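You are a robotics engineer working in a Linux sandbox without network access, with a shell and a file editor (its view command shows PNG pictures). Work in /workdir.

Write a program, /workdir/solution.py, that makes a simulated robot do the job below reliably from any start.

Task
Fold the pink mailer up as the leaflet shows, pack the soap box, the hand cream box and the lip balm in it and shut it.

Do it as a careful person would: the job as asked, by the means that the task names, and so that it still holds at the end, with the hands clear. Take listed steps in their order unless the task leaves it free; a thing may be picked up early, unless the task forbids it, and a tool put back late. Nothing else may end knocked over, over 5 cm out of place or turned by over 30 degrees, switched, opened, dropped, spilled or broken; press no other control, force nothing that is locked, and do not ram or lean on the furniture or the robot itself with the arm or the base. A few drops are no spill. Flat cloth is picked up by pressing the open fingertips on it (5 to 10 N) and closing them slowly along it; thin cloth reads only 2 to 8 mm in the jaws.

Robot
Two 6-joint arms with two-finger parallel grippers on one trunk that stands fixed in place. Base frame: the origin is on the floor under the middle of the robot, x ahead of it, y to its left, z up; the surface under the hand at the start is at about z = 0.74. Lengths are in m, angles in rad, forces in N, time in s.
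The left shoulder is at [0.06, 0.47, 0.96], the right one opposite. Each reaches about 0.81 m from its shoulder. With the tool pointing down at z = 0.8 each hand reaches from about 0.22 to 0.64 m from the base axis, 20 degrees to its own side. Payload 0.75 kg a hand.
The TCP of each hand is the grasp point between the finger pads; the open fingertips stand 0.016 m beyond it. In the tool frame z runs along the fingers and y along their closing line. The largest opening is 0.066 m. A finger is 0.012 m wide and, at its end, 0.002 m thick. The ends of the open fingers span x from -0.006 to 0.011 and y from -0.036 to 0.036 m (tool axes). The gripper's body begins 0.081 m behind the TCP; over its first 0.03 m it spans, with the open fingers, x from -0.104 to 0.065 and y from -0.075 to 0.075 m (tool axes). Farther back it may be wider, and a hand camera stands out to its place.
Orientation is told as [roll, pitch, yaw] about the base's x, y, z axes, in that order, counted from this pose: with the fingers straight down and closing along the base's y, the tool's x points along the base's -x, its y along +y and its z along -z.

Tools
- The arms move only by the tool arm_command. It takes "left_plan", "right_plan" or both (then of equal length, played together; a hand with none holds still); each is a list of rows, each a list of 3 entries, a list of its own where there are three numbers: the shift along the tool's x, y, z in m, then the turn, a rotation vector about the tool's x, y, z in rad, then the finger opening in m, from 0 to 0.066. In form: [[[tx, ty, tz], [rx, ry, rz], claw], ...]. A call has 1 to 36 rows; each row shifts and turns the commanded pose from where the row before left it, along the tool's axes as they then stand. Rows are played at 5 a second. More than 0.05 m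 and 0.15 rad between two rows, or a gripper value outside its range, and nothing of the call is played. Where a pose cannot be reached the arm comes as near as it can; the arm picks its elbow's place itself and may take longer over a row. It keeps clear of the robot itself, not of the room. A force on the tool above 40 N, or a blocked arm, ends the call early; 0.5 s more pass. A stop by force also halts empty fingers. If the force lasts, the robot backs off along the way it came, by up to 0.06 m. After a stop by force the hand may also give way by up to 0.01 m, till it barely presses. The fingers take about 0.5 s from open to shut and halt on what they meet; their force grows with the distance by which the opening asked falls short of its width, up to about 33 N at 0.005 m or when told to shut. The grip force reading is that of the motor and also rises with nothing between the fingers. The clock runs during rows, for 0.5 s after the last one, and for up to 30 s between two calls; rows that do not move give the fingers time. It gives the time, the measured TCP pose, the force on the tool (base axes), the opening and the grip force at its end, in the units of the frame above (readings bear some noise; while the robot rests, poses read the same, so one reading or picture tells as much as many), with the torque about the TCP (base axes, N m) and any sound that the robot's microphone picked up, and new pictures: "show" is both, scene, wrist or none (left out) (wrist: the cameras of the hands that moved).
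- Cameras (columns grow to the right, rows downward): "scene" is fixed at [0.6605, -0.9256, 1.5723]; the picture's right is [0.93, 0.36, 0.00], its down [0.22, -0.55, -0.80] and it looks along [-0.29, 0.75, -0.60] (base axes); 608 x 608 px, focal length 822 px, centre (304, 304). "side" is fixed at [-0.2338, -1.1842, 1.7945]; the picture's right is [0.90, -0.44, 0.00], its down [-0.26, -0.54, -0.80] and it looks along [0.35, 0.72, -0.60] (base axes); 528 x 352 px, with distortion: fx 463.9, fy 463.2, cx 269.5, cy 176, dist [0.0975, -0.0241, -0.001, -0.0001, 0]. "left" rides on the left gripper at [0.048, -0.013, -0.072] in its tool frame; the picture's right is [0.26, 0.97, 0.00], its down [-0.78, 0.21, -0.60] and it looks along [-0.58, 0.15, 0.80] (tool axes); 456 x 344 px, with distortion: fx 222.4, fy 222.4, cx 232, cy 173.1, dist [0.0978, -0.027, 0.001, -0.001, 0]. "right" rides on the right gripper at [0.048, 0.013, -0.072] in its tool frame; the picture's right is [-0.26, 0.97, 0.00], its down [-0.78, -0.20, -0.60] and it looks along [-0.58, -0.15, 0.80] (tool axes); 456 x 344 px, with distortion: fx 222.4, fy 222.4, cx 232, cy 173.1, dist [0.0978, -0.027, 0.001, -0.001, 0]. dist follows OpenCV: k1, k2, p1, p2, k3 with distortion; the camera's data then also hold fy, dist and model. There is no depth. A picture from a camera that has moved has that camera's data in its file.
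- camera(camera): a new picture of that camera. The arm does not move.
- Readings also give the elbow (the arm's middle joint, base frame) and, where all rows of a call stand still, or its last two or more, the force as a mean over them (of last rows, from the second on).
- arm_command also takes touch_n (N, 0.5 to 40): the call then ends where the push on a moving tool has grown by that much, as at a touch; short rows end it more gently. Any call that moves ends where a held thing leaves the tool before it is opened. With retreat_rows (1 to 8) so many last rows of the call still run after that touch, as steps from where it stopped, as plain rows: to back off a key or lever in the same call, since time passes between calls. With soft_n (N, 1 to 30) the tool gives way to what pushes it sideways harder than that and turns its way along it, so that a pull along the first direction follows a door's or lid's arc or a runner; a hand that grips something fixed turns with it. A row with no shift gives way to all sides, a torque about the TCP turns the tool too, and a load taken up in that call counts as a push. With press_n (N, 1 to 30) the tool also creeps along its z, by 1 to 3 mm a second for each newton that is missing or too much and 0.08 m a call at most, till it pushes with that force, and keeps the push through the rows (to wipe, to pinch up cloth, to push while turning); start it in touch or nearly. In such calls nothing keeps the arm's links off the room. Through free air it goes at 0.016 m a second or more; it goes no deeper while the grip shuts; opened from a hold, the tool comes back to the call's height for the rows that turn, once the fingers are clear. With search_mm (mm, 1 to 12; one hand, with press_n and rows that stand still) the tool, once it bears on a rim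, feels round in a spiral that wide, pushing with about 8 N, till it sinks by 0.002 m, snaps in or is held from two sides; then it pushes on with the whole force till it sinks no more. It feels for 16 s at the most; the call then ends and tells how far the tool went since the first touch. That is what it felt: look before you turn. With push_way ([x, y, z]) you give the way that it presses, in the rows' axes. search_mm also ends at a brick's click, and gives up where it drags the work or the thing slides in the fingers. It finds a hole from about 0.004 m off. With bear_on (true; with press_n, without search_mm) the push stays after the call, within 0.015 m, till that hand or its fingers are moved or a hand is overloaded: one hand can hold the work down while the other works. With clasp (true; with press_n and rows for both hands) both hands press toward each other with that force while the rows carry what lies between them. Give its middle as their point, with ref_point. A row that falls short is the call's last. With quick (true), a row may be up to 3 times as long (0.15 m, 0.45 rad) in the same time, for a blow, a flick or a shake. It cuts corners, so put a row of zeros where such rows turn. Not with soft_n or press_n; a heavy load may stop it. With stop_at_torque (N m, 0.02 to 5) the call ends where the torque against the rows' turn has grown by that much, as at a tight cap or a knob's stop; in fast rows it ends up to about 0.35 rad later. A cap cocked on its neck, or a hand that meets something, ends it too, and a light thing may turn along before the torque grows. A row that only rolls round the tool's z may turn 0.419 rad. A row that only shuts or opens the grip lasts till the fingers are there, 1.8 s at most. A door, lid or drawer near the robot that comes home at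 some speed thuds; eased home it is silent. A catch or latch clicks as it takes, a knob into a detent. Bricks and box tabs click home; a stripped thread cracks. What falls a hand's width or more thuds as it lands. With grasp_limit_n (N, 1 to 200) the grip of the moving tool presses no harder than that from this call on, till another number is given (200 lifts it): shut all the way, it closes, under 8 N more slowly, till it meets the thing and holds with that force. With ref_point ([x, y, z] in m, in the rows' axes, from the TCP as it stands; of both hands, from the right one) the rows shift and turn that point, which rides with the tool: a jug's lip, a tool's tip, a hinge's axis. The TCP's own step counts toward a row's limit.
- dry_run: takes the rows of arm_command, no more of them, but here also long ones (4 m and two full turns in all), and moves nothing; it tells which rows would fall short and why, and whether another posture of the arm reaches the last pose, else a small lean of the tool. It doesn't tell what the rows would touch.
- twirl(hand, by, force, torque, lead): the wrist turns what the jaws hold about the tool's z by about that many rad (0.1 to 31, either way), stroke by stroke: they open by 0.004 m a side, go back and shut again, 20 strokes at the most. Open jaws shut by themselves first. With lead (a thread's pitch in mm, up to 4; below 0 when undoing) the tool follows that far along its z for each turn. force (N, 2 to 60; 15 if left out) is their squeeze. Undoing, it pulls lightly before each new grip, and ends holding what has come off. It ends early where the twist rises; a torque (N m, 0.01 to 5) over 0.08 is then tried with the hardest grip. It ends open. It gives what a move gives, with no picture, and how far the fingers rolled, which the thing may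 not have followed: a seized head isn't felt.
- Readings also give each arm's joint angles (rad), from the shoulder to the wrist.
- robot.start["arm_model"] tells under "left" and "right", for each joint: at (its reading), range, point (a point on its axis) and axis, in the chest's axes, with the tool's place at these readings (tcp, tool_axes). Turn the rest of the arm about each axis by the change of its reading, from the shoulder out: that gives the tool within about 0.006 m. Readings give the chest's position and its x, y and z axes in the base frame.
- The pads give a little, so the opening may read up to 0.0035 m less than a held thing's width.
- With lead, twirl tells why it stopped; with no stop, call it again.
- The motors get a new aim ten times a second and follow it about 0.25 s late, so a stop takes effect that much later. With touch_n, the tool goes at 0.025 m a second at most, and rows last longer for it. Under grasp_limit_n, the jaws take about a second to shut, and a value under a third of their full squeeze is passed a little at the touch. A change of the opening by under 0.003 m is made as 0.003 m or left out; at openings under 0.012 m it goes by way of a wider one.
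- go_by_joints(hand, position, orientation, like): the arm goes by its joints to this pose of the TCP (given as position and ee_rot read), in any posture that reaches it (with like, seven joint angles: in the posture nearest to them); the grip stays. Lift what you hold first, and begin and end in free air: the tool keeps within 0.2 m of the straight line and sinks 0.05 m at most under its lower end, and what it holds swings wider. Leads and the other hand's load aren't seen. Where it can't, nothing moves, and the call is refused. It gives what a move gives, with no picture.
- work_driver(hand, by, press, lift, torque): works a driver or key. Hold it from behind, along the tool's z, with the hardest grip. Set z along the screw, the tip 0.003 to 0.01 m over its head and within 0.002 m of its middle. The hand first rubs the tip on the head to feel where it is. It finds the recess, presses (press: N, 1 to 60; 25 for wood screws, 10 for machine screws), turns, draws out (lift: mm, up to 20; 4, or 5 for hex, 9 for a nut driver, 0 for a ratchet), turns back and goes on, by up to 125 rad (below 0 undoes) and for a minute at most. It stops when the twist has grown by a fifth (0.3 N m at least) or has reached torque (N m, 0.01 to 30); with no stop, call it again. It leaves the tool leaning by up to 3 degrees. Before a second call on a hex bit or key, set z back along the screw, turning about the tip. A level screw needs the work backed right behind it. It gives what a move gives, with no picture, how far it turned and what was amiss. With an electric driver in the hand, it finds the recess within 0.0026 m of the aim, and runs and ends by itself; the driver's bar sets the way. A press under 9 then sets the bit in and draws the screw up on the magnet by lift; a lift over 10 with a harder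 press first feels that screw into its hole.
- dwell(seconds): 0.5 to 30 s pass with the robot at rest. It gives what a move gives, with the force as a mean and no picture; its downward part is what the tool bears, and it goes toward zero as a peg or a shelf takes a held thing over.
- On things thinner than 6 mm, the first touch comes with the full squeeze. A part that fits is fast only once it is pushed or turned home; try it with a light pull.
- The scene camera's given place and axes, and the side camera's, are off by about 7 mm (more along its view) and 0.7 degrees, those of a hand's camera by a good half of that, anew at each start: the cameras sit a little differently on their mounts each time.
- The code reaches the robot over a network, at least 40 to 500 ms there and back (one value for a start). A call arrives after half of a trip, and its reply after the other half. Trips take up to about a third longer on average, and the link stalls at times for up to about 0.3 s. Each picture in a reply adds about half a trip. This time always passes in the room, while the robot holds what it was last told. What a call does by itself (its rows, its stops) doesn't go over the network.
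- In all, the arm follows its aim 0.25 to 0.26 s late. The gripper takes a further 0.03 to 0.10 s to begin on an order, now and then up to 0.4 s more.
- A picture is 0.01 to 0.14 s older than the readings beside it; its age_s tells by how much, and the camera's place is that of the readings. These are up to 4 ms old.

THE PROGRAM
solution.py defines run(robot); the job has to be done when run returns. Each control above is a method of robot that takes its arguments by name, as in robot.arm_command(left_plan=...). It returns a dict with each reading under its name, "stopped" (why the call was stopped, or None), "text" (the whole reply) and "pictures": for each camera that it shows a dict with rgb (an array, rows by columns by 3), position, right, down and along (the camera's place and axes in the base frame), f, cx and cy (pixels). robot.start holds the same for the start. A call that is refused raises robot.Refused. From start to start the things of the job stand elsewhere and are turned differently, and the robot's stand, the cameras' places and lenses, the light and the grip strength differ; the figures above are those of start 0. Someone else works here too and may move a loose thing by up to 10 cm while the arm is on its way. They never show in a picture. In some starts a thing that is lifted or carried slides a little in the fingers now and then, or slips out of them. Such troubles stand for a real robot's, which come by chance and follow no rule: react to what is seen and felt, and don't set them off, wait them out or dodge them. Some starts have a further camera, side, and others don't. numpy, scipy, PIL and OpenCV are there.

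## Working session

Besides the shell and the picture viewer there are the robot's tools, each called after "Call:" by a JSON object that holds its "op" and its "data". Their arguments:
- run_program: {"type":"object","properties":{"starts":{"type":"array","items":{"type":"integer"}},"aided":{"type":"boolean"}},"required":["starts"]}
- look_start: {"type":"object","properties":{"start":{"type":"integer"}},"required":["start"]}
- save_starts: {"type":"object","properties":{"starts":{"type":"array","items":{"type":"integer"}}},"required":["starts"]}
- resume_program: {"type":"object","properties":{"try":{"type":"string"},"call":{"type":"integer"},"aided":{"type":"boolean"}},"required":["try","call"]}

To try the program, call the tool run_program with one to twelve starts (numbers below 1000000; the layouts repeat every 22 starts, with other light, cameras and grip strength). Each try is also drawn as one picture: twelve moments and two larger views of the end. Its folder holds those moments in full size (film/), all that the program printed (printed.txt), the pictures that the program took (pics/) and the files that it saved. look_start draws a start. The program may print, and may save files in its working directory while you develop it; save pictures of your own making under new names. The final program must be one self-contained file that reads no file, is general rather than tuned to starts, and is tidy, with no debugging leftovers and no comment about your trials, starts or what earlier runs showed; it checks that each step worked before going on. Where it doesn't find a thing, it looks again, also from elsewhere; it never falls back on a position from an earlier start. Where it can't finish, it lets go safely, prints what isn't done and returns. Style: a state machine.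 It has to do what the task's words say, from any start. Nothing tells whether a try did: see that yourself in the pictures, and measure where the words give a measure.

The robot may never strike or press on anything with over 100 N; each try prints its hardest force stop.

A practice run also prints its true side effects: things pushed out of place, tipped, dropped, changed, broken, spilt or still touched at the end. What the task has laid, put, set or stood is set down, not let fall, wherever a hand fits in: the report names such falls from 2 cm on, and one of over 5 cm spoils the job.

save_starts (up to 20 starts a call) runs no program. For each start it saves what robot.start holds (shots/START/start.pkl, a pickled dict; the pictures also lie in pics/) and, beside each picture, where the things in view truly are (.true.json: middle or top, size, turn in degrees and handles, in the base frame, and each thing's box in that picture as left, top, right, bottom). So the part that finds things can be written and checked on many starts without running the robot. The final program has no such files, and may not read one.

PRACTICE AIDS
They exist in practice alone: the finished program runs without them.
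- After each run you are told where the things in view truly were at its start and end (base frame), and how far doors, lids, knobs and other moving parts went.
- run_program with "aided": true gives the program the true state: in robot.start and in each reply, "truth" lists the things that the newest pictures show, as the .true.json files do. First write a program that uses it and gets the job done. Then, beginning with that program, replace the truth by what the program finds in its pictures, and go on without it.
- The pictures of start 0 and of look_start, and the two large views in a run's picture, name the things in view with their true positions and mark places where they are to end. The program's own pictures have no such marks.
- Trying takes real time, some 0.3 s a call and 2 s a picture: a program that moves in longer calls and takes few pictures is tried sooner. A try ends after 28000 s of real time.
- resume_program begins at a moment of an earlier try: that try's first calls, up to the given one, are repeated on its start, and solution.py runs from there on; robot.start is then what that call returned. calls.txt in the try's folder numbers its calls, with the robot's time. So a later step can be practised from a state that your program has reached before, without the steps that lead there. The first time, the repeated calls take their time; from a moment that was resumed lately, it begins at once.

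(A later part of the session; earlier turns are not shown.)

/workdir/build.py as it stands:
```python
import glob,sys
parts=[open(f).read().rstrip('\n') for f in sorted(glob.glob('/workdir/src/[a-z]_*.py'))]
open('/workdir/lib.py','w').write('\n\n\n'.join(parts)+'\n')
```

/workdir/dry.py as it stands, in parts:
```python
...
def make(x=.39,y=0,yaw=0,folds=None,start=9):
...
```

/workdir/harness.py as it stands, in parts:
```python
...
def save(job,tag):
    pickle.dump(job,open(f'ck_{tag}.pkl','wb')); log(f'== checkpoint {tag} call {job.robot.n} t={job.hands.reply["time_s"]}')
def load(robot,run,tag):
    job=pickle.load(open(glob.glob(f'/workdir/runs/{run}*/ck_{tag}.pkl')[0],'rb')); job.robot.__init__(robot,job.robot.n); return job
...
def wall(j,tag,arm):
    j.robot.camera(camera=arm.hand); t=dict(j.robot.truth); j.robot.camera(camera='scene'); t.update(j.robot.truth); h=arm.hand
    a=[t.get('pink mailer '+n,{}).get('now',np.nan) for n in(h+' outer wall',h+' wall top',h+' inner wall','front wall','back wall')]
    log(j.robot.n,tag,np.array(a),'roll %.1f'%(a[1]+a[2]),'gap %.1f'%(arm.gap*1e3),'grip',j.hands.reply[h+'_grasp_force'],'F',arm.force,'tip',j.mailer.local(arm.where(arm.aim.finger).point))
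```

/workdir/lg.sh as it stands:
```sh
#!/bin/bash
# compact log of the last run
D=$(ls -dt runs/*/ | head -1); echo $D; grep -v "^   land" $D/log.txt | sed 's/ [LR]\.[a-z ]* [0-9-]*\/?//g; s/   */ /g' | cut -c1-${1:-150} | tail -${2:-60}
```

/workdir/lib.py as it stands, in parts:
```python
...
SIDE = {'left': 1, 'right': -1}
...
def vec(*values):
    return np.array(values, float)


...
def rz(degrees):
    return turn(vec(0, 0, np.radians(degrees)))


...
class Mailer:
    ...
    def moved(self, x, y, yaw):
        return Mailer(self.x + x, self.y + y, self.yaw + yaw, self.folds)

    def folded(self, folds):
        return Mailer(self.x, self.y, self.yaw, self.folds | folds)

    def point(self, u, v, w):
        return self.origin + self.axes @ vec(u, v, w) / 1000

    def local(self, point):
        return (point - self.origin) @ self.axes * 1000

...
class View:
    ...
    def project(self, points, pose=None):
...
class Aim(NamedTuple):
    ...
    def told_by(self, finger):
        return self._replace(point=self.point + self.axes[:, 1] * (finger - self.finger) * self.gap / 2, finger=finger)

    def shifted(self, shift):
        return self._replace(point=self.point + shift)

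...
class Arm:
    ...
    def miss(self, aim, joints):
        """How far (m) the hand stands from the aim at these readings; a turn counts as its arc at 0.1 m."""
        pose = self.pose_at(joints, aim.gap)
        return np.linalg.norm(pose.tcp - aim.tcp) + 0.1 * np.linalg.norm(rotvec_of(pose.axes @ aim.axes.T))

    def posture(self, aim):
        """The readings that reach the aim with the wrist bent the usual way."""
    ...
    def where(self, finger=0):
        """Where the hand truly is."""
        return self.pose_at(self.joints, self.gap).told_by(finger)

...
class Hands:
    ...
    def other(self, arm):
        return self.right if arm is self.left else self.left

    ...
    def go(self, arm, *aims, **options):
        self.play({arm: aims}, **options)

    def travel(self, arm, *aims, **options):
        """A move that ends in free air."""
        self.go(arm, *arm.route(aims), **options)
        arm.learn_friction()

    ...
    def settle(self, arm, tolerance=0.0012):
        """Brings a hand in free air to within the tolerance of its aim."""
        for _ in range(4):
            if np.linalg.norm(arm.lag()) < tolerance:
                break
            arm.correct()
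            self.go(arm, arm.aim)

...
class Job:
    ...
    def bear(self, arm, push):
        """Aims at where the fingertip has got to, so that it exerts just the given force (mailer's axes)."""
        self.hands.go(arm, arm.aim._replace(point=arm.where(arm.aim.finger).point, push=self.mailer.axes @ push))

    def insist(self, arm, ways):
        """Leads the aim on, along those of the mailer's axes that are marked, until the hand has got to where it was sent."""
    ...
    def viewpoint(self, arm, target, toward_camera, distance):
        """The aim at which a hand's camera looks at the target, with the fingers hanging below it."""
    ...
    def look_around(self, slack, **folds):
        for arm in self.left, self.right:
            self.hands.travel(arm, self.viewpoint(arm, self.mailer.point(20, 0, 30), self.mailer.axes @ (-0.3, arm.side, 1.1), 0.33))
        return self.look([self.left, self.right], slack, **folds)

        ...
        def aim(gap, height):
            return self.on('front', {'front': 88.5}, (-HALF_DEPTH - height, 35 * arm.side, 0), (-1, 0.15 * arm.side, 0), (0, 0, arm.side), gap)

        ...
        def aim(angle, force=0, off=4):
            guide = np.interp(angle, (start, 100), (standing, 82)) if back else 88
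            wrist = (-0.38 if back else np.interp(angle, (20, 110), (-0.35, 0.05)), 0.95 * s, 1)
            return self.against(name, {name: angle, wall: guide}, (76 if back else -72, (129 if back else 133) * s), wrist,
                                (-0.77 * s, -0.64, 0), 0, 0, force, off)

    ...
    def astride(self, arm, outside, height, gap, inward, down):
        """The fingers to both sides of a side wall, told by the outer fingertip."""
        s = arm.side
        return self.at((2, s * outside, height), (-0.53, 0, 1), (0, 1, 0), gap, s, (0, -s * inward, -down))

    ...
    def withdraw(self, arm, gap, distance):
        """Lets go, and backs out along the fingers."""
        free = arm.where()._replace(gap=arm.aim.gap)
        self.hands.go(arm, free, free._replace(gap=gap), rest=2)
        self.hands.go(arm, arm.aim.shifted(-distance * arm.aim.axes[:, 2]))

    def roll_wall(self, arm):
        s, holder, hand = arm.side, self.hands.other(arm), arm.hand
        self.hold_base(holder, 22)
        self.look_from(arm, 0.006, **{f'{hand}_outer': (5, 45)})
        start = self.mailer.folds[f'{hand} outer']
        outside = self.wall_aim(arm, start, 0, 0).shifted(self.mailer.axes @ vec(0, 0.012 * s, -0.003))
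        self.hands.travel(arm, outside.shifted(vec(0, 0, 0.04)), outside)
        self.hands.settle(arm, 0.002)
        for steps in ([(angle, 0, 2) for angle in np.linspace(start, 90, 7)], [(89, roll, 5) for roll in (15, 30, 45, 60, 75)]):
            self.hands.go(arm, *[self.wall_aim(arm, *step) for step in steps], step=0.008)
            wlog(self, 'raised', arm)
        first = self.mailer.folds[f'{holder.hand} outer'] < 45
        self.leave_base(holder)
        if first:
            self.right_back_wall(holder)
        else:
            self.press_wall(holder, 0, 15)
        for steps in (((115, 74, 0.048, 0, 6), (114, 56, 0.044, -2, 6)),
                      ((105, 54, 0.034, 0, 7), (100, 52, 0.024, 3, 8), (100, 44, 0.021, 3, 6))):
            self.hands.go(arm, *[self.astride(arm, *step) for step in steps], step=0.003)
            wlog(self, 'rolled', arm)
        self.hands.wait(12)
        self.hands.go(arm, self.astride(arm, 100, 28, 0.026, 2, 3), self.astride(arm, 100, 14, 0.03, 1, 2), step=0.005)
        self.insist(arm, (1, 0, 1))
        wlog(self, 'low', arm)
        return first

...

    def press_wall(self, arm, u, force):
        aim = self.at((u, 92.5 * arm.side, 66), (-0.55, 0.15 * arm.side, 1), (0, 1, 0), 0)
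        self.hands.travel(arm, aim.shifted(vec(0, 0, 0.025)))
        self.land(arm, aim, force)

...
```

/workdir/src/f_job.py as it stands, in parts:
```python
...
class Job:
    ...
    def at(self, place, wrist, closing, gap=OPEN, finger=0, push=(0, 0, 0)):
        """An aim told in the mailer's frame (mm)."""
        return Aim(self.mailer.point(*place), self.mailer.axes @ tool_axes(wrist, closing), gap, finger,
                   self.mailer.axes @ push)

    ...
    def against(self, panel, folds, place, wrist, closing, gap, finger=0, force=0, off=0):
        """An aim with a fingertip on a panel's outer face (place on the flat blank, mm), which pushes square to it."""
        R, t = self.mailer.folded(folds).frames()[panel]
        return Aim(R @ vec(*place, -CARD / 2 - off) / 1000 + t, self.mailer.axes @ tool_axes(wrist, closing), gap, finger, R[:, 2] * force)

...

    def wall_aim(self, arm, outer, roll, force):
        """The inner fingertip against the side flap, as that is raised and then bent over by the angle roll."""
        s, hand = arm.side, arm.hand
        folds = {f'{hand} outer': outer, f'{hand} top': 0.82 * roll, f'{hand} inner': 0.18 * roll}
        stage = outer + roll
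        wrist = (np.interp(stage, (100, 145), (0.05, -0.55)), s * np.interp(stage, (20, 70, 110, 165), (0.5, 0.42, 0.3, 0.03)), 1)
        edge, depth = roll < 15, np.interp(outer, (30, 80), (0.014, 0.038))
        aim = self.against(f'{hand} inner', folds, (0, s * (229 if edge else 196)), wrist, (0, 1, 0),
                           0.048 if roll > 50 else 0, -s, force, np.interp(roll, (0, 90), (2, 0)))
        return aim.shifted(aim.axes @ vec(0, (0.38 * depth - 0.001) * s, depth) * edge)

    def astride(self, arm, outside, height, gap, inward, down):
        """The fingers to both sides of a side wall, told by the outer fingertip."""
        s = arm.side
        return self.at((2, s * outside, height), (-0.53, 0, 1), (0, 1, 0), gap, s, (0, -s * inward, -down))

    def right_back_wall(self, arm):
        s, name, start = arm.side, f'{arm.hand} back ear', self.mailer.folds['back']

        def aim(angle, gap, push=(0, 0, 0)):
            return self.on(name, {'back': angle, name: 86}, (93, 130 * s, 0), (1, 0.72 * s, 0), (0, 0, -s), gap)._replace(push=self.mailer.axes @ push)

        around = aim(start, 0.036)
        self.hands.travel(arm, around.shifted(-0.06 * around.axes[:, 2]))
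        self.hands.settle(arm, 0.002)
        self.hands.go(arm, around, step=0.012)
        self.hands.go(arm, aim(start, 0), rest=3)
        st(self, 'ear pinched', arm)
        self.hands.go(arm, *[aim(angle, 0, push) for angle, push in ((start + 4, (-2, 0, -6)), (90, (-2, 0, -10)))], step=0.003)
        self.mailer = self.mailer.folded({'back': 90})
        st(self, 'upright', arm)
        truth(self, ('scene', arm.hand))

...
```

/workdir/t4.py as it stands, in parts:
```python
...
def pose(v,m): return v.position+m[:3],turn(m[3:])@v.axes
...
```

Call:
{"op": "resume_program", "data": {"try": "059_start9", "call": 317, "aided": true}}

```text
start 9: the program ran to its end; ended at 605 s after 52 calls; force stops 0; side effects: giveaway is still touched; giveaway right back ear is still touched; giveaway left side is still touched; giveaway left inner is still touched; picture: runs/062_start9/film.png
truly, at the start (base frame, m): pink mailer middle [0.342, 0.004, 0.741], turned -90.0 degrees; soap box middle [0.456, -0.199, 0.748], turned -177.0 degrees; pink mailer inside top [0.346, 0.005, 0.743], turned -90.0 degrees; hand cream box middle [0.344, -0.295, 0.748], turned 63.0 degrees; lip balm middle [0.6, 0.242, 0.748], turned 17.0 degrees; caddy handle middle [0.375, -0.405, 0.812], turned -180.0 degrees; pink mailer left outer wall middle [0.342, 0.134, 0.741], turned to -0.0 degrees (shut 90.0, open 0.0); pink mailer left wall top middle [0.341, 0.169, 0.741], turned to 0.0 degrees (shut 90.0, open 0.0); pink mailer left front ear middle [0.255, 0.124, 0.741], turned to -0.0 degrees (shut 90.0, open 0.0); pink mailer left inner wall middle [0.341, 0.204, 0.741], turned to 0.0 degrees (shut 90.0, open 0.0); pink mailer left back ear middle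 [0.428, 0.125, 0.741], turned to 0.0 degrees (shut 90.0, open 0.0); pink mailer right inner wall middle [0.344, -0.195, 0.741], turned to 0.0 degrees (shut 90.0, open 0.0); pink mailer right wall top middle [0.343, -0.16, 0.741], turned to 0.0 degrees (shut 90.0, open 0.0); pink mailer front wall middle [0.255, 0.004, 0.741], turned to 0.0 degrees (shut 90.0, open 0.0); pink mailer right back ear middle [0.43, -0.115, 0.741], turned to 0.0 degrees (shut 90.0, open 0.0); pink mailer back wall middle [0.431, 0.005, 0.741], turned to -0.0 degrees (shut 90.0, open 0.0)
truly, at the end (base frame, m): pink mailer middle [0.401, 0.001, 0.741], turned -93.0 degrees; soap box middle [0.482, -0.204, 0.748], turned 176.0 degrees; hand cream box middle [0.344, -0.295, 0.748], turned 63.0 degrees; lip balm middle [0.6, 0.242, 0.748], turned 17.0 degrees; pink mailer left outer wall middle [0.407, 0.099, 0.773], turned to 90.0 degrees (shut 90.0, open 0.0); pink mailer left inner wall middle [0.406, 0.093, 0.776], turned to 110.7 degrees (shut 90.0, open 0.0); pink mailer right back ear middle [0.427, -0.098, 0.771], turned to 83.7 degrees (shut 90.0, open 0.0); pink mailer left front ear middle [0.374, 0.098, 0.772], turned to 89.6 degrees (shut 90.0, open 0.0); pink mailer left back ear middle [0.437, 0.094, 0.771], turned to 89.6 degrees (shut 90.0, open 0.0); pink mailer left wall top middle [0.407, 0.096, 0.806], turned to 69.3 degrees (shut 90.0, open 0.0); pink mailer right front ear middle [0.364, -0.093, 0.772], turned to 87.8 degrees (shut 90.0, open 0.0); pink mailer right outer wall middle [0.395, -0.128, 0.749], turned to 13.2 degrees (shut 90.0, open 0.0); pink mailer right wall top middle [0.393, -0.162, 0.757], turned to 6.2 degrees (shut 90.0, open 0.0); pink mailer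 right lid wing middle [0.453, -0.112, 0.86], turned to 1.1 degrees (shut 90.0, open 0.0); pink mailer right inner wall middle [0.391, -0.194, 0.769], turned to 1.0 degrees (shut 90.0, open 0.0); pink mailer front wall middle [0.344, 0.004, 0.773], turned to 88.3 degrees (shut 90.0, open 0.0)
truly, parts that move: pink mailer left outer wall turns from 90 (shut) to 0 (open) degrees: -0 at the start, -0 to 90.4 on the way, 90 at the end; pink mailer left wall top turns from 90 (shut) to 0 (open) degrees: 0 at the start, -0.1 to 73.9 on the way, 69.3 at the end; pink mailer left front ear turns from 90 (shut) to 0 (open) degrees: -0 at the start, -0 to 90 on the way, 89.6 at the end; pink mailer left inner wall turns from 90 (shut) to 0 (open) degrees: 0 at the start, 0 to 110.7 on the way, 110.7 at the end; pink mailer left back ear turns from 90 (shut) to 0 (open) degrees: 0 at the start, 0 to 89.9 on the way, 89.6 at the end; pink mailer right inner wall turns from 90 (shut) to 0 (open) degrees: 0 at the start, 0 to 1.1 on the way, 1 at the end; pink mailer right wall top turns from 90 (shut) to 0 (open) degrees: 0 at the start, 0 to 6.2 on the way, 6.2 at the end; pink mailer front wall turns from 90 (shut) to 0 (open) degrees: 0 at the start, 0 to 88.3 on the way, 88.3 at the end
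```

```bash
cd /workdir && ./lg.sh 170 14
```

```text
runs/062_start9/
#340 ear pinched r tip [ 35.4 -96.3 47.4] lag [ 1.2 -1. 0.5] F [-3. -0.2 1.2] gap 2.2
#341 upright r tip [ 18.5 -95. 34.7] lag [ 2.9 -2.3 3.3] F [3.9 3.3 9.2] gap 2.2
 #343 T: ([0.402, 0.001, 0.741], -2, 0) R.back ear 86, L.top 69, L.inner 21, R.front ear 88, R.outer 14, L.outer 84, L.front ear 89, L.back ear 89, R.top 6, L.lid wing -2
346 rolled [83.6 72.4 51.5 nan nan] roll 123.9 gap 45.4 grip 0.9 F [-2.2 -1.3 6. ] tip [ -2.5 113.1 53.4]
 #347 STOP stopped in row 9 (left hand): the held thing left the tool; the commanded pose is now the [-0.4, 0.1, 1.7] [0.2, -0.6, -0.4]
350 rolled [90.3 73.8 86. nan nan] roll 159.8 gap 20.0 grip 2.5 F [0.8 1.5 3.6] tip [-1.2 98.2 39.1]
 insist [-0.1 0. -1.8] [-0.9 3.6 3.6]
354 low [90.4 73.9 86.1 88.3 nan] roll 160.0 gap 28.9 grip 1.1 F [-0.9 3.6 3.6] tip [ 2.1 98.1 15.7]
== checkpoint low call 354 t=594.8
357 f4 [89.9 73. 98.9 88.3 nan] roll 171.9 gap 17.3 grip 2.7 F [ 1.6 -5.2 0.6] tip [ 0.1 90.4 13. ]
360 f7 [ 89.5 71. 103.3 88.3 nan] roll 174.3 gap 15.1 grip 6.1 F [ 1.8 -3.6 0.3] tip [ 0.4 91.4 13.3]
363 f9 [ 90. 69.4 110.7 88.3 nan] roll 180.1 gap 10.3 grip 6.9 F [ 1.1 -2.1 -0.8] tip [ 1. 94.1 12.2]
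366 wait [ 90. 69.3 110.7 88.3 nan] roll 180.0 gap 8.9 grip 8.7 F [ 0.3 -3.2 -0.9] tip [ 0.4 95. 12.4]
369 slid [ 90. 69.3 110.7 88.3 nan] roll 180.0 gap 9.2 grip 8.9 F [-4.2 2.8 26.2] tip [ 0.4 95.4 4.2]
```

```bash
cd /workdir && cat > solution.py <<'E'
import sys; sys.path.insert(0,'/workdir')
from lib import *
from harness import *
def run(robot):
    j=load(robot,'062','low'); arm=j.left
    shut = j.astride(arm, 100, 16, 0.01, 0, 0).told_by(0)
    for g in (12,10.5,9.7,9.0,8.3):
        j.hands.go(arm, shut._replace(gap=.018), rest=2)
        j.hands.go(arm, shut._replace(gap=g/1000), rest=5); wall(j,f'g{g}',arm)
        j.hands.go(arm, arm.aim.shifted(vec(0, 0, -0.005))._replace(push=vec(0, 0, -8)), step=0.002); wall(j,f'  slid',arm)
E
```

```text
(no output)
```

Call:
{"op": "resume_program", "data": {"try": "062_start9", "call": 354, "aided": true}}

```text
start 9: the program ran to its end; ended at 624 s after 35 calls; force stops 0; side effects: giveaway right back ear is still touched; giveaway left side is still touched; giveaway left inner is still touched; picture: runs/063_start9/film.png
truly, at the start (base frame, m): pink mailer middle [0.342, 0.004, 0.741], turned -90.0 degrees; soap box middle [0.456, -0.199, 0.748], turned -177.0 degrees; pink mailer inside top [0.346, 0.005, 0.743], turned -90.0 degrees; hand cream box middle [0.344, -0.295, 0.748], turned 63.0 degrees; lip balm middle [0.6, 0.242, 0.748], turned 17.0 degrees; caddy handle middle [0.375, -0.405, 0.812], turned -180.0 degrees; pink mailer left outer wall middle [0.342, 0.134, 0.741], turned to -0.0 degrees (shut 90.0, open 0.0); pink mailer left wall top middle [0.341, 0.169, 0.741], turned to 0.0 degrees (shut 90.0, open 0.0); pink mailer left front ear middle [0.255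, 0.124, 0.741], turned to -0.0 degrees (shut 90.0, open 0.0); pink mailer left inner wall middle [0.341, 0.204, 0.741], turned to 0.0 degrees (shut 90.0, open 0.0); pink mailer left back ear middle [0.428, 0.125, 0.741], turned to 0.0 degrees (shut 90.0, open 0.0); pink mailer right inner wall middle [0.344, -0.195, 0.741], turned to 0.0 degrees (shut 90.0, open 0.0); pink mailer right wall top middle [0.343, -0.16, 0.741], turned to 0.0 degrees (shut 90.0, open 0.0); pink mailer front wall middle [0.255, 0.004, 0.741], turned to 0.0 degrees (shut 90.0, open 0.0); pink mailer right back ear middle [0.43, -0.115, 0.741], turned to 0.0 degrees (shut 90.0, open 0.0); pink mailer back wall middle [0.431, 0.005, 0.741], turned to -0.0 degrees (shut 90.0, open 0.0)
truly, at the end (base frame, m): pink mailer middle [0.402, 0.001, 0.741], turned -94.0 degrees; soap box middle [0.482, -0.204, 0.748], turned 176.0 degrees; hand cream box middle [0.344, -0.295, 0.748], turned 63.0 degrees; lip balm middle [0.6, 0.242, 0.748], turned 17.0 degrees; pink mailer left outer wall middle [0.408, 0.099, 0.773], turned to 90.1 degrees (shut 90.0, open 0.0); pink mailer left inner wall middle [0.408, 0.093, 0.776], turned to 112.2 degrees (shut 90.0, open 0.0); pink mailer right back ear middle [0.427, -0.098, 0.771], turned to 83.5 degrees (shut 90.0, open 0.0); pink mailer left front ear middle [0.376, 0.098, 0.772], turned to 89.6 degrees (shut 90.0, open 0.0); pink mailer left back ear middle [0.439, 0.094, 0.771], turned to 89.6 degrees (shut 90.0, open 0.0); pink mailer left wall top middle [0.408, 0.096, 0.806], turned to 67.8 degrees (shut 90.0, open 0.0); pink mailer right front ear middle [0.364, -0.093, 0.772], turned to 87.8 degrees (shut 90.0, open 0.0); pink mailer right outer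 wall middle [0.394, -0.128, 0.749], turned to 13.3 degrees (shut 90.0, open 0.0); pink mailer right wall top middle [0.392, -0.161, 0.757], turned to 6.2 degrees (shut 90.0, open 0.0); pink mailer right lid wing middle [0.453, -0.112, 0.86], turned to 1.1 degrees (shut 90.0, open 0.0); pink mailer right inner wall middle [0.39, -0.194, 0.769], turned to 1.0 degrees (shut 90.0, open 0.0); pink mailer left lid wing middle [0.464, 0.108, 0.86], turned to 8.8 degrees (shut 90.0, open 0.0)
truly, parts that move: pink mailer left outer wall turns from 90 (shut) to 0 (open) degrees: -0 at the start, -0 to 90.4 on the way, 90.1 at the end; pink mailer left wall top turns from 90 (shut) to 0 (open) degrees: 0 at the start, -0.1 to 73.9 on the way, 67.8 at the end; pink mailer left front ear turns from 90 (shut) to 0 (open) degrees: -0 at the start, -0 to 90 on the way, 89.6 at the end; pink mailer left inner wall turns from 90 (shut) to 0 (open) degrees: 0 at the start, 0 to 112.4 on the way, 112.2 at the end; pink mailer left back ear turns from 90 (shut) to 0 (open) degrees: 0 at the start, 0 to 89.9 on the way, 89.6 at the end; pink mailer right inner wall turns from 90 (shut) to 0 (open) degrees: 0 at the start, 0 to 1.1 on the way, 1 at the end; pink mailer right wall top turns from 90 (shut) to 0 (open) degrees: 0 at the start, 0 to 6.2 on the way, 6.2 at the end; pink mailer front wall turns from 90 (shut) to 0 (open) degrees: 0 at the start, 0 to 88.3 on the way, 88.3 at the end
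```

```bash
cd /workdir && ./lg.sh 170 18
```

```text
runs/063_start9/
358 g12 [ 89.7 69.7 106.3 nan nan] roll 176.0 gap 12.7 grip 4.3 F [ 0.9 -4.1 -0.2] tip [ 0.8 92.3 16.2]
361 slid [ 89.8 69.5 107.5 nan nan] roll 177.0 gap 12.7 grip 3.3 F [ 0.8 -3.9 4.4] tip [ 0.2 91.9 8.4]
365 g10.5 [ 90. 68.3 111.1 nan nan] roll 179.4 gap 10.5 grip 1.1 F [-0.3 -2.6 -2.6] tip [ 2. 93.2 16.2]
368 slid [ 90. 68.1 111.8 nan nan] roll 179.9 gap 10.8 grip 0.9 F [-0.4 -4.7 3.2] tip [-0.4 94.2 6. ]
372 g9.7 [ 90. 67.7 111.7 nan nan] roll 179.4 gap 10.0 grip 0.5 F [-0.6 -1.8 0.4] tip [ 2. 93.4 15.9]
375 slid [ 90.1 67.7 112.2 nan nan] roll 179.9 gap 10.5 grip 1.6 F [ 1.1 -3.8 2.7] tip [ 0.2 94.9 6.1]
379 g9.0 [ 90.1 67.3 112.4 nan nan] roll 179.7 gap 10.0 grip 0.9 F [ 0.5 -1.7 -1.5] tip [ 2.1 94.3 14.3]
382 slid [ 90.1 67.6 112.3 nan nan] roll 179.9 gap 8.4 grip 21.3 F [-3.1 0.6 15.3] tip [ 3.1 95.1 12.4]
386 g8.3 [ 90.1 67.6 112.4 nan nan] roll 180.0 gap 8.6 grip 11.4 F [ 0.1 -1.8 -1. ] tip [ 3. 94.9 15.8]
389 slid [ 90.1 67.7 112.2 nan nan] roll 179.9 gap 8.9 grip 11.9 F [-3. 1.1 13.6] tip [ 2.8 94.9 13.2]
```

```bash
cd /workdir
python - <<'E'
s=open('src/f_job.py').read()
s=s.replace("""            self.press_wall(holder, 0, 15)
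        for steps in (((115""","""            self.press_wall(holder, 0, 15)
        return first

    def bend_wall(self, arm, first):
        for steps in (((115""")
open('src/f_job.py','w').write(s)
E
python build.py; cat > solution.py <<'E'
import sys; sys.path.insert(0,'/workdir')
from lib import *
from harness import *
def run(robot):
    j=load(robot,'059','flaps'); j.items={}; j.clutter=np.zeros((0,3))
    j.roll_wall(j.left); arm=j.left; wall(j,'start',arm); save(j,'raised')
    for step in ((117,74,.040,0,6),(117,69,.040,0,8),(117,64,.040,0,10),(117,60,.040,0,10),(114,58,.037,0,10),(106,58,.029,0,10),(101,58,.024,2,10),(100,52,.024,3,8),(100,44,.021,3,6)):
        j.hands.go(arm, j.astride(arm,*step), step=.003); wall(j,str(step),arm)
E
```

```text
(no output)
```

Call:
{"op": "resume_program", "data": {"try": "059_start9", "call": 317, "aided": true}}

```text
start 9: the program ran to its end; ended at 592 s after 57 calls; force stops 0; side effects: giveaway right back ear is still touched; giveaway left side is still touched; giveaway left inner is still touched; picture: runs/064_start9/film.png
truly, at the start (base frame, m): pink mailer middle [0.342, 0.004, 0.741], turned -90.0 degrees; soap box middle [0.456, -0.199, 0.748], turned -177.0 degrees; pink mailer inside top [0.346, 0.005, 0.743], turned -90.0 degrees; hand cream box middle [0.344, -0.295, 0.748], turned 63.0 degrees; lip balm middle [0.6, 0.242, 0.748], turned 17.0 degrees; caddy handle middle [0.375, -0.405, 0.812], turned -180.0 degrees; pink mailer left outer wall middle [0.342, 0.134, 0.741], turned to -0.0 degrees (shut 90.0, open 0.0); pink mailer left wall top middle [0.341, 0.169, 0.741], turned to 0.0 degrees (shut 90.0, open 0.0); pink mailer left front ear middle [0.255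, 0.124, 0.741], turned to -0.0 degrees (shut 90.0, open 0.0); pink mailer left inner wall middle [0.341, 0.204, 0.741], turned to 0.0 degrees (shut 90.0, open 0.0); pink mailer left back ear middle [0.428, 0.125, 0.741], turned to 0.0 degrees (shut 90.0, open 0.0); pink mailer right inner wall middle [0.344, -0.195, 0.741], turned to 0.0 degrees (shut 90.0, open 0.0); pink mailer right wall top middle [0.343, -0.16, 0.741], turned to 0.0 degrees (shut 90.0, open 0.0); pink mailer front wall middle [0.255, 0.004, 0.741], turned to 0.0 degrees (shut 90.0, open 0.0); pink mailer right back ear middle [0.43, -0.115, 0.741], turned to 0.0 degrees (shut 90.0, open 0.0); pink mailer back wall middle [0.431, 0.005, 0.741], turned to -0.0 degrees (shut 90.0, open 0.0)
truly, at the end (base frame, m): pink mailer middle [0.402, 0.001, 0.741], turned -93.0 degrees; soap box middle [0.482, -0.204, 0.748], turned 176.0 degrees; pink mailer inside top [0.406, 0.0, 0.743], turned -93.0 degrees; hand cream box middle [0.344, -0.295, 0.748], turned 63.0 degrees; lip balm middle [0.6, 0.242, 0.748], turned 17.0 degrees; pink mailer left wall top middle [0.406, 0.097, 0.805], turned to 77.8 degrees (shut 90.0, open 0.0); pink mailer left inner wall middle [0.406, 0.081, 0.778], turned to 78.1 degrees (shut 90.0, open 0.0); pink mailer left outer wall middle [0.406, 0.1, 0.773], turned to 88.3 degrees (shut 90.0, open 0.0); pink mailer right back ear middle [0.428, -0.098, 0.771], turned to 85.4 degrees (shut 90.0, open 0.0); pink mailer left front ear middle [0.374, 0.097, 0.772], turned to 89.4 degrees (shut 90.0, open 0.0); pink mailer left back ear middle [0.437, 0.094, 0.771], turned to 89.4 degrees (shut 90.0, open 0.0); pink mailer right front ear middle [0.365, -0.094, 0.772], turned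 to 87.8 degrees (shut 90.0, open 0.0); pink mailer right outer wall middle [0.396, -0.128, 0.749], turned to 13.5 degrees (shut 90.0, open 0.0); pink mailer right wall top middle [0.394, -0.162, 0.757], turned to 6.2 degrees (shut 90.0, open 0.0); pink mailer right lid wing middle [0.455, -0.112, 0.86], turned to 1.1 degrees (shut 90.0, open 0.0); pink mailer left lid wing middle [0.462, 0.108, 0.86], turned to 8.5 degrees (shut 90.0, open 0.0)
truly, parts that move: pink mailer left outer wall turns from 90 (shut) to 0 (open) degrees: -0 at the start, -0 to 90.4 on the way, 88.3 at the end; pink mailer left wall top turns from 90 (shut) to 0 (open) degrees: 0 at the start, -0.1 to 84 on the way, 77.8 at the end; pink mailer left front ear turns from 90 (shut) to 0 (open) degrees: -0 at the start, -0 to 90 on the way, 89.4 at the end; pink mailer left inner wall turns from 90 (shut) to 0 (open) degrees: 0 at the start, 0 to 78.1 on the way, 78.1 at the end; pink mailer left back ear turns from 90 (shut) to 0 (open) degrees: 0 at the start, 0 to 90 on the way, 89.4 at the end; pink mailer right inner wall turns from 90 (shut) to 0 (open) degrees: 0 at the start, 0 to 1.1 on the way, 1 at the end; pink mailer right wall top turns from 90 (shut) to 0 (open) degrees: 0 at the start, 0 to 6.2 on the way, 6.2 at the end; pink mailer front wall turns from 90 (shut) to 0 (open) degrees: 0 at the start, 0 to 88.3 on the way, 88.3 at the end
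```

```bash
cd /workdir && ./lg.sh 170 17
```

```text
runs/064_start9/
333 raised [83.8 16.8 5.2 88.3 68.8] roll 22.0 gap 0.0 grip 16.4 F [-2.3 2.3 0.8] tip [-3.4 99.4 93.4]
336 raised [85.7 65.2 19.5 88.3 68.8] roll 84.7 gap 48.1 grip 0.0 F [-1.7 1.9 4. ] tip [-4.3 63. 76.7]
#341 ear pinched r tip [ 35.5 -95.6 48.1] lag [ 1.1 -1.8 -0.1] F [-3.1 -0.8 -0.2] gap 1.9
#342 upright r tip [ 18.3 -96. 35.3] lag [ 3.1 -1.4 2.6] F [ 3.2 3. 11.1] gap 2.2
 #344 T: ([0.401, 0.001, 0.741], -2, 0) R.back ear 86, L.top 69, L.inner 19, R.front ear 88, R.outer 14, L.outer 85, L.front ear 89, L.back ear 89, R.top 6, L.lid wing -2
346 start [84.8 68.9 19.3 nan 91.9] roll 88.2 gap 48.1 grip 0.2 F [-0.3 0.8 1.8] tip [-4.2 64.2 74.1]
== checkpoint raised call 346 t=573.7
349 (117, 74, 0.04, 0, 6) [84. 72.4 19.5 nan 91.9] roll 91.9 gap 40.2 grip 1.3 F [-3.5 0.8 5. ] tip [ -2.3 113.5 71.4]
352 (117, 69, 0.04, 0, 8) [83.7 78.2 20.1 nan 91.9] roll 98.3 gap 40.0 grip 0.1 F [-2.9 -0.3 8. ] tip [ -1.9 112.7 67.3]
355 (117, 64, 0.04, 0, 10) [83.4 83.7 31.2 nan nan] roll 114.9 gap 40.2 grip 0.4 F [-0.8 -1.4 7.7] tip [ -1.7 113.9 60.4]
358 (117, 60, 0.04, 0, 10) [84.6 74.6 51.5 nan nan] roll 126.1 gap 39.7 grip 0.1 F [-0.8 -0.1 9.1] tip [ -1.5 114.8 55.7]
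361 (114, 58, 0.037, 0, 10) [85.3 71.5 60.3 nan nan] roll 131.8 gap 37.0 grip 0.4 F [-0.7 0.9 6.6] tip [ -1.2 112.2 52.6]
364 (106, 58, 0.029, 0, 10) [85.6 71.3 62. nan nan] roll 133.3 gap 29.7 grip 0.6 F [-1. 1.1 5.8] tip [ -1.3 104.5 52.3]
367 (101, 58, 0.024, 2, 10) [89.6 80.5 63.4 nan nan] roll 143.9 gap 24.6 grip 0.5 F [-0.9 1.1 1.9] tip [ -3.5 100.3 48.1]
370 (100, 52, 0.024, 3, 8) [89.8 80.5 63. nan nan] roll 143.5 gap 24.8 grip 3.3 F [-2. 5.4 5.6] tip [-2.7 99.5 45.6]
 #371 STOP stopped in row 3 (left hand): the held thing left the tool; the commanded pose is now the [-0.5, 1.0, 1.4] [0.7, 0.0, 0.2]
374 (100, 44, 0.021, 3, 6) [88.3 77.9 78.1 nan nan] roll 156.0 gap 22.1 grip 4.2 F [1.8 2.7 4.2] tip [ -1.2 100.3 39.9]
```

```bash
cd /workdir && cat > exp.py <<'E'
import pickle,json,glob,numpy as np,lib,harness
from lib import *
r=[]
for k,vi,hand in ((10,6,'right'),(10,7,'right'),(2,6,'right'),(20,6,'right'),(7,6,'right'),(8,6,'right')):
    j,W=pickle.load(open(f'v/job{k}.pkl','rb'))
    if vi>=len(W): continue
    v=W[vi]; a=getattr(j,hand); w=a.where(); c=w.tcp-0.06*w.axes[:,2]
    p=v.project(c[None])[0]; d=np.linalg.norm(c-v.pose[0]); h=int(0.13*v.focal[0]/d); K=400/(2*h)
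    im=np.pad(v.rgb[:,:,::-1],((200,200),(200,200),(0,0)))[int(p[1])+200-h:int(p[1])+200+h,int(p[0])+200-h:int(p[0])+200+h]
    im=cv2.resize(np.uint8(255*(im/255.)**0.45),(400,400),interpolation=cv2.INTER_CUBIC)
    for x in(-32,25):
        for z,col in((-66,(0,0,255)),(-81,(0,255,0))):
            q=v.project(np.array([w.tcp+w.axes@vec(x,y,z)/1e3 for y in(-75,75)])); q=(q-(int(p[0])-h,int(p[1])-h))*K
            for t in np.linspace(0,1,7): cv2.circle(im,tuple(int(u) for u in q[0]*t+q[1]*(1-t)),1,col,-1)
    r.append(im)
r+=[r[0]*0]*(6-len(r))
cv2.imwrite('v/b.png',np.vstack([np.hstack(r[:3]),np.hstack(r[3:])]))
E
rm -f v/b.png; python exp.py
```

```text
(no output)
```

View /workdir/v/b.png

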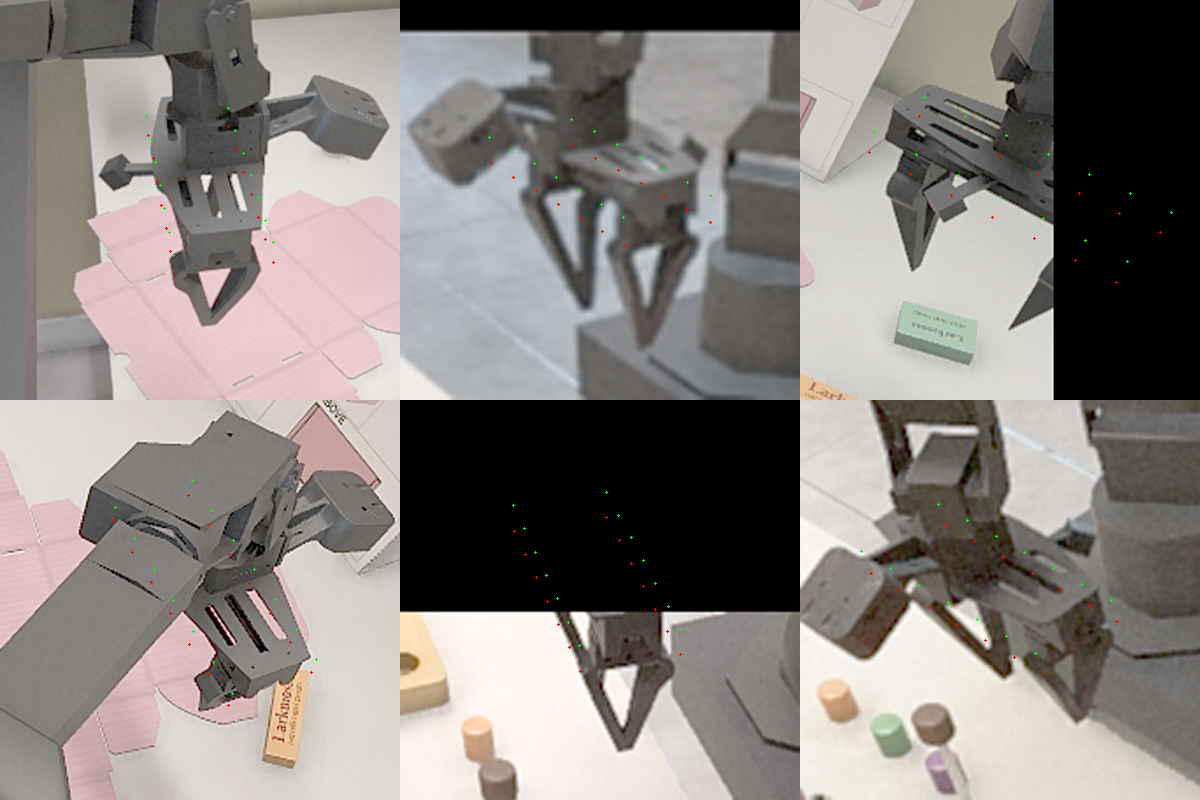

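```bash
cd /workdir
python - <<'E'
s=open('src/f_job.py').read()
a=s.index("    def wall_aim("); b=s.index("    def right_back_wall(")
s=s[:a]+'''    def wall_aim(self, arm, outer, roll, force):
        """The inner fingertip against the side flap, as that is raised and then bent over by the angle roll."""
        s, hand = arm.side, arm.hand
        folds = {f'{hand} outer': outer, f'{hand} top': 0.82 * roll, f'{hand} inner': 0.18 * roll}
        stage = outer + roll
        wrist = (np.interp(stage, (100, 145), (-0.2, -0.55)), s * np.interp(stage, (20, 70, 110, 165), (0.5, 0.42, 0.3, 0.03)), 1)
        edge, depth = roll < 15, np.interp(outer, (30, 80), (0.014, 0.038))
        aim = self.against(f'{hand} inner', folds, (8, s * (229 if edge else 196)), wrist, (0, -1, 0),
                           0.048 if roll > 50 else 0, s, force, np.interp(roll, (0, 90), (2, 0)))
        return aim.shifted(aim.axes @ vec(0, (0.001 - 0.38 * depth) * s, depth) * edge)

    def astride(self, arm, outside, height, gap, inward, down):
        """The fingers to both sides of a side wall, told by the outer fingertip."""
        s = arm.side
        u, lean = np.interp(height, (28, 56), (41, 12)), np.interp(height, (28, 56), (0.81, 0.55))
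        return self.at((u, s * outside, height), (-lean, 0, 1), (0, -1, 0), gap, -s, (0, -s * inward, -down))

'''+s[b:]
open('src/f_job.py','w').write(s)
E
python build.py; cat t9.py; grep -n "BOX\|boxes\|rail" clear.py | head
```

```text
import dry
from lib import *
dry.VERB=1
j=dry.make(.34,0,0); j.eyes.from_hand=lambda a:None; j.eyes.from_room=lambda:[]; j.scan()
16:FIX={'rail':_box((-32,25),(-75,75),(-66,-95),(6,14,4)),'cam':_box((25,65),(-30,30),(-70,-110),(5,6,5)),
```

```bash
cd /workdir && sed -i "s/'rail':_box((-32,25),(-75,75),(-66,-95)/'rail':_box((-32,25),(-75,75),(-80,-95)/" clear.py && cat > t9.py <<'E'
import dry
from lib import *
F={'front':88,'back':80,'lid':-5,'left outer':14,'right outer':14}|{f'{h} {w} ear':86 for h in SIDE for w in('front','back')}
for hand in SIDE:
    dry.VERB=0; j=dry.make(.40,0.02,0,F); a=getattr(j,hand); dry.VERB=1
    j.hands.travel(a,j.viewpoint(a, j.mailer.point(20, 60 * a.side, 30), j.mailer.axes @ (-0.3, a.side, 1.1), 0.28))
    o=j.wall_aim(a,14,0,0); j.hands.travel(a,o.shifted(vec(0,0,.04)),o)
    j.hands.go(a,*[j.wall_aim(a,x,0,2) for x in (40,65,90)])
    j.hands.go(a,*[j.wall_aim(a,89,x,2) for x in (15,45,75)])
    j.mailer=j.mailer.folded({'back':90}|{f'{hand} {n}':90 for n in('outer','top','inner')})
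    for st in ((114, 56, 0.044, -2, 6),(100, 44, 0.021, 3, 6),(100,28,.026,2,3),(100,18,.03,1,2),(100,12,.0103,0,0)): j.hands.go(a,j.astride(a,*st))
E
python t9.py
```

```text
<module>:6 l  [ 37.  13. 103.   5.  58. -54.]  
<module>:7 l  [ 23.  26. 124.  65.  22. 140.]  f+|L.inner -1, f-|L.inner 5
<module>:8 l MISS 65 [ 41.  24. 103.  14.  33. 172.]  f+|L.inner -1
<module>:9 l MISS 159 [ 56.  29. 101. -38.  38. 172.]  f+tip|L.inner -1, f+|L.inner 2
<module>:11 l MISS 162 [ 56.  32. 100. -40.  38. 172.]  
<module>:11 l MISS 181 [ 56.  35. 100. -51.  36. 172.]  f-|L.outer 0, f-|L.back ear 1, f-|L.top 2
<module>:11 l MISS 206 [ 56.  39. 100. -66.  35. 172.]  f-|L.back ear 0, f-|L.front ear 0, f-|L.outer 0, f-|L.top 2
<module>:11 l MISS 352 [  21.   17.  134. -172.  -12.   70.] Q6 12 f-|L.back ear 0, f-|L.front ear 0, f-|L.outer 0, f-|L.top 2, rail|L.top 4
<module>:11 l MISS 246 [  58.   39.   89. -172.  -42.   95.]  f+|L.inner 0, f-|L.back ear 0, f-|L.front ear 0, f-|L.outer 0, rail|L.inner 1
<module>:6 r  [ 42.  17.  97.   4.  60. -49.]  
<module>:7 r  [ 29.  28. 120.  62.  20. 150.] Q6 20 brk|caddy -10, f-|R.inner -1, f+|R.inner 5, rail|caddy 11
<module>:8 r MISS 77 [ 45.  28.  95.  10.  35. 172.]  f-|R.inner -1
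<module>:9 r MISS 157 [ 58.  34.  92. -35.  43. 172.]  f-tip|R.inner -1, f-|R.inner 2
<module>:11 r MISS 159 [ 58.  37.  90. -37.  43. 172.]  
<module>:11 r MISS 174 [ 59.  39.  90. -46.  41. 172.]  f+|R.outer 0, f+|R.back ear 1, f+|R.top 2
<module>:11 r MISS 194 [ 59.  43.  90. -58.  39. 172.]  f+|R.back ear 0, f+|R.front ear 0, f+|R.outer 0, f+|R.top 2
<module>:11 r MISS 195 [ 59.  45.  88. -56.  40. 172.]  f+|R.back ear 0, f+|R.front ear 0, f+|R.outer 0, f+|R.top 2, rail|R.top 4
<module>:11 r MISS 199 [ 58.  44.  92. -61.  36. 172.]  f-|R.inner 0, f+|R.back ear 0, f+|R.front ear 0, f+|R.outer 0, rail|R.inner 1
```

```bash
cd /workdir && cat > exp.py <<'E'
import dry,clear
from lib import *
F={'front':88,'back':80,'lid':-5,'left outer':14,'right outer':14}|{f'{h} {w} ear':86 for h in SIDE for w in('front','back')}
j=dry.make(.40,0.02,0,F)
for a in j.left,j.right:
  s=a.side
  for place,wr in (((8,228,25),(0.05,.5,1)),((8,228,25),(0.2,.3,1)),((8,100,95),(0,.3,1)),((8,100,95),(-.3,.1,1)),((12,70,60),(-.55,0,1)),((41,95,12),(-.81,0,1))):
    o=''
    for th in (0,-60,-90,-120,-150,-180):
        aim=j.at((place[0],place[1]*s,place[2]),(wr[0],wr[1]*s,1),rz(th*s)@(0,1,0),0); q=a.posture(aim)
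        o+=' %4.0f%s'%(np.degrees(q[5]),'*' if a.miss(aim,q)>.001 else ' ')
    print(a.hand[0],place,wr,o,'q6 %.0f'%np.degrees(q[4]))
print('x axis at -90, left:',j.at((0,0,0),(0,0,1),rz(-90)@(0,1,0)).axes[:,0])
E
python exp.py
```

```text
l (8, 228, 25) (0.05, 0.5, 1)   -14   -77  -105  -132  -162   165  q6 39
l (8, 228, 25) (0.2, 0.3, 1)     7   -55   -86  -114  -143  -172* q6 51
l (8, 100, 95) (0, 0.3, 1)    29   -31   -60   -89  -119  -150  q6 49
l (8, 100, 95) (-0.3, 0.1, 1)    56    -1   -31   -62   -93  -123  q6 42
l (12, 70, 60) (-0.55, 0, 1)    82    26    -7   -40   -69   -96  q6 41
l (41, 95, 12) (-0.81, 0, 1)   110    56    20   -16   -44   -68  q6 34
r (8, 228, 25) (0.05, 0.5, 1)    -8   -71   -99  -126  -156   171  q6 38
r (8, 228, 25) (0.2, 0.3, 1)    12   -50   -80  -109  -138  -168  q6 51
r (8, 100, 95) (0, 0.3, 1)    35   -26   -55   -83  -114  -145  q6 51
r (8, 100, 95) (-0.3, 0.1, 1)    59     1   -29   -60   -91  -120  q6 46
r (12, 70, 60) (-0.55, 0, 1)    81    24    -9   -42   -71   -98  q6 46
r (41, 95, 12) (-0.81, 0, 1)   104    50    14   -22   -51   -74  q6 38
x axis at -90, left: [-0.  1.  0.]
```

```bash
cd /workdir && python - <<'E'
s=open('src/f_job.py').read()
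a=s.index("        stage = outer + roll"); b=s.index("    def astride(")
s=s[:a]+'''        stage = outer + roll
        wrist = (np.interp(stage, (20, 100, 145), (0.12, -0.1, -0.55)), s * np.interp(stage, (20, 70, 110, 165), (0.5, 0.42, 0.3, 0.03)), 1)
        twist = np.radians(np.interp(stage, (30, 90), (35, 0)))
        aim = self.against(f'{hand} inner', folds, (8, s * (229 if roll < 15 else 196)), wrist, (s * np.sin(twist), -np.cos(twist), 0),
                           0.048 if roll > 50 else 0, s, force, np.interp(roll, (0, 90), (2, 0)))
        if roll >= 15:
            return aim
        depth = np.interp(outer, (30, 80), (0.014, 0.038))
        bulk = (0.38 * depth - 0.001) * np.cos(twist) + (0.47 * depth + 0.005) * np.sin(twist)
        return aim.shifted(aim.axes @ vec(bulk * np.sin(twist), -s * bulk * np.cos(twist), depth))

'''+s[b:]
open('src/f_job.py','w').write(s)
E
python build.py; python t9.py
```

```text
<module>:6 l  [ 37.  13. 103.   5.  58. -54.]  
<module>:7 l  [  19.   31.  112.   42.   42. -156.]  f+|L.inner -1, f-|L.inner 4
<module>:8 l  [  40.   26.   99.   19.   41. -154.]  f+|L.inner -1
<module>:9 l  [ 56.  29. 101. -38.  38. -97.]  f+tip|L.inner -1, f+|L.inner 2
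<module>:11 l  [ 56.  32. 100. -40.  38. -94.]  
<module>:11 l  [ 56.  35. 100. -51.  36. -85.]  f-|L.outer 0, f-|L.back ear 1, f-|L.top 2
<module>:11 l  [ 56.  39.  99. -64.  36. -72.]  f-|L.back ear 0, f-|L.front ear 0, f-|L.outer 0, f-|L.top 2
<module>:11 l  [ 56.  41.  98. -65.  36. -71.]  f-|L.back ear 0, f-|L.front ear 0, f-|L.outer 0, f-|L.top 2, rail|L.top 4
<module>:11 l  [ 56.  40. 100. -67.  34. -68.]  f+|L.inner 0, f-|L.back ear 0, f-|L.front ear 0, f-|L.outer 0, rail|L.inner 1
<module>:6 r  [ 42.  17.  97.   4.  60. -49.]  
<module>:7 r  [  25.   33.  108.   42.   42. -150.]  f-|R.inner -1, f+|R.inner 4, wrist|caddy 7, rail|caddy 12
<module>:8 r  [  44.   30.   91.   17.   43. -148.]  f-|R.inner -1
<module>:9 r  [ 58.  34.  92. -36.  43. -98.]  f-tip|R.inner -1, f-|R.inner 2
<module>:11 r  [ 58.  37.  90. -37.  43. -96.]  
<module>:11 r  [ 59.  40.  90. -46.  41. -88.]  f+|R.outer 0, f+|R.back ear 1, f+|R.top 2
<module>:11 r  [ 59.  44.  89. -57.  40. -78.]  f+|R.back ear 0, f+|R.front ear 0, f+|R.outer 0, f+|R.top 2
<module>:11 r  [ 59.  45.  88. -58.  40. -77.]  f+|R.back ear 0, f+|R.front ear 0, f+|R.outer 0, f+|R.top 2, rail|R.top 4
<module>:11 r  [ 59.  45.  91. -60.  38. -75.]  f-|R.inner 0, f+|R.back ear 0, f+|R.front ear 0, f+|R.outer 0, rail|R.inner 1
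```

```bash
cd /workdir && python - <<'E'
s=open('src/f_job.py').read()
a=s.index("    def bend_wall("); b=s.index("    def press_wall(")
s=s[:a]+'''    def bend_wall(self, arm):
        for steps in (((115, 74, 0.048, 0, 6), (114, 56, 0.044, -2, 6)),
                      ((105, 54, 0.034, 0, 7), (100, 52, 0.024, 3, 8), (100, 44, 0.021, 3, 6))):
            self.hands.go(arm, *[self.astride(arm, *step) for step in steps], step=0.003)
            wlog(self, 'rolled', arm)
        self.hands.go(arm, self.astride(arm, 100, 28, 0.026, 2, 3), self.astride(arm, 100, 21, 0.028, 1, 2), step=0.005)
        self.insist(arm, (1, 0, 1))
        wlog(self, 'low', arm)

    def lock_wall(self, arm):
        """Shuts the wall between the fingers, and presses its tabs home with the gripper's rail."""
        clicks = self.hands.clicks
        high = self.astride(arm, 100, 21, 0.01, 0, 0).told_by(0)
        for gap in 0, 0.0102, 0.0095, 0.011:
            self.hands.go(arm, high._replace(gap=gap), rest=4, grasp_limit_n=19)
            wlog(self, 'shut', arm)
            self.hands.go(arm, arm.aim.shifted(vec(0, 0, -0.009))._replace(push=vec(0, 0, -16)), step=0.003, grasp_limit_n=7)
            wlog(self, 'slid', arm)
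            self.bear(arm, (0, 0, -28))
            wlog(self, 'pressed', arm)
            if self.hands.clicks > clicks:
                return True
            self.hands.go(arm, high._replace(gap=0.02), step=0.005)
        return False

    def leave_wall(self, arm, first):
        s, holder, hand = arm.side, self.hands.other(arm), arm.hand
        self.mailer = self.mailer.moved(*self.mailer.axes[:2, 1] * (self.mailer.local(arm.where().point)[1] - 94.8 * s) / 1000, 0)
        self.withdraw(arm, 0.02, 0.1)
        self.mailer = self.mailer.folded({f'{hand} {name}': 90 for name in ('outer', 'top', 'inner', 'front ear', 'back ear')} | {'front': 88, 'back': 91})
        self.withdraw(holder, 0.03 if first else 0, 0.07)
        self.look_around(0.01, lid=(-15, 5))

'''+s[b:]
s=s.replace("""        self.hands.travel(arm, outside.shifted(vec(0, 0, 0.04)), outside)
        self.hands.settle(arm, 0.002)
        for steps in ([(angle""","""        self.hands.travel(arm, outside.shifted(vec(0, 0, 0.09)), outside)
        self.hands.settle(arm, 0.002)
        for steps in ([(angle""")
open('src/f_job.py','w').write(s)
E
python build.py; cat > solution.py <<'E'
import sys; sys.path.insert(0,'/workdir')
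from lib import *
from harness import *
def run(robot):
    j=load(robot,'059','flaps'); j.items={}; j.clutter=np.zeros((0,3))
    for arm in j.left,j.right:
        first=j.roll_wall(arm); j.bend_wall(arm); save(j,'low'+arm.hand)
        if not j.lock_wall(arm): return
        j.leave_wall(arm,first); save(j,'wall'+arm.hand)
E
```

```text
(no output)
```

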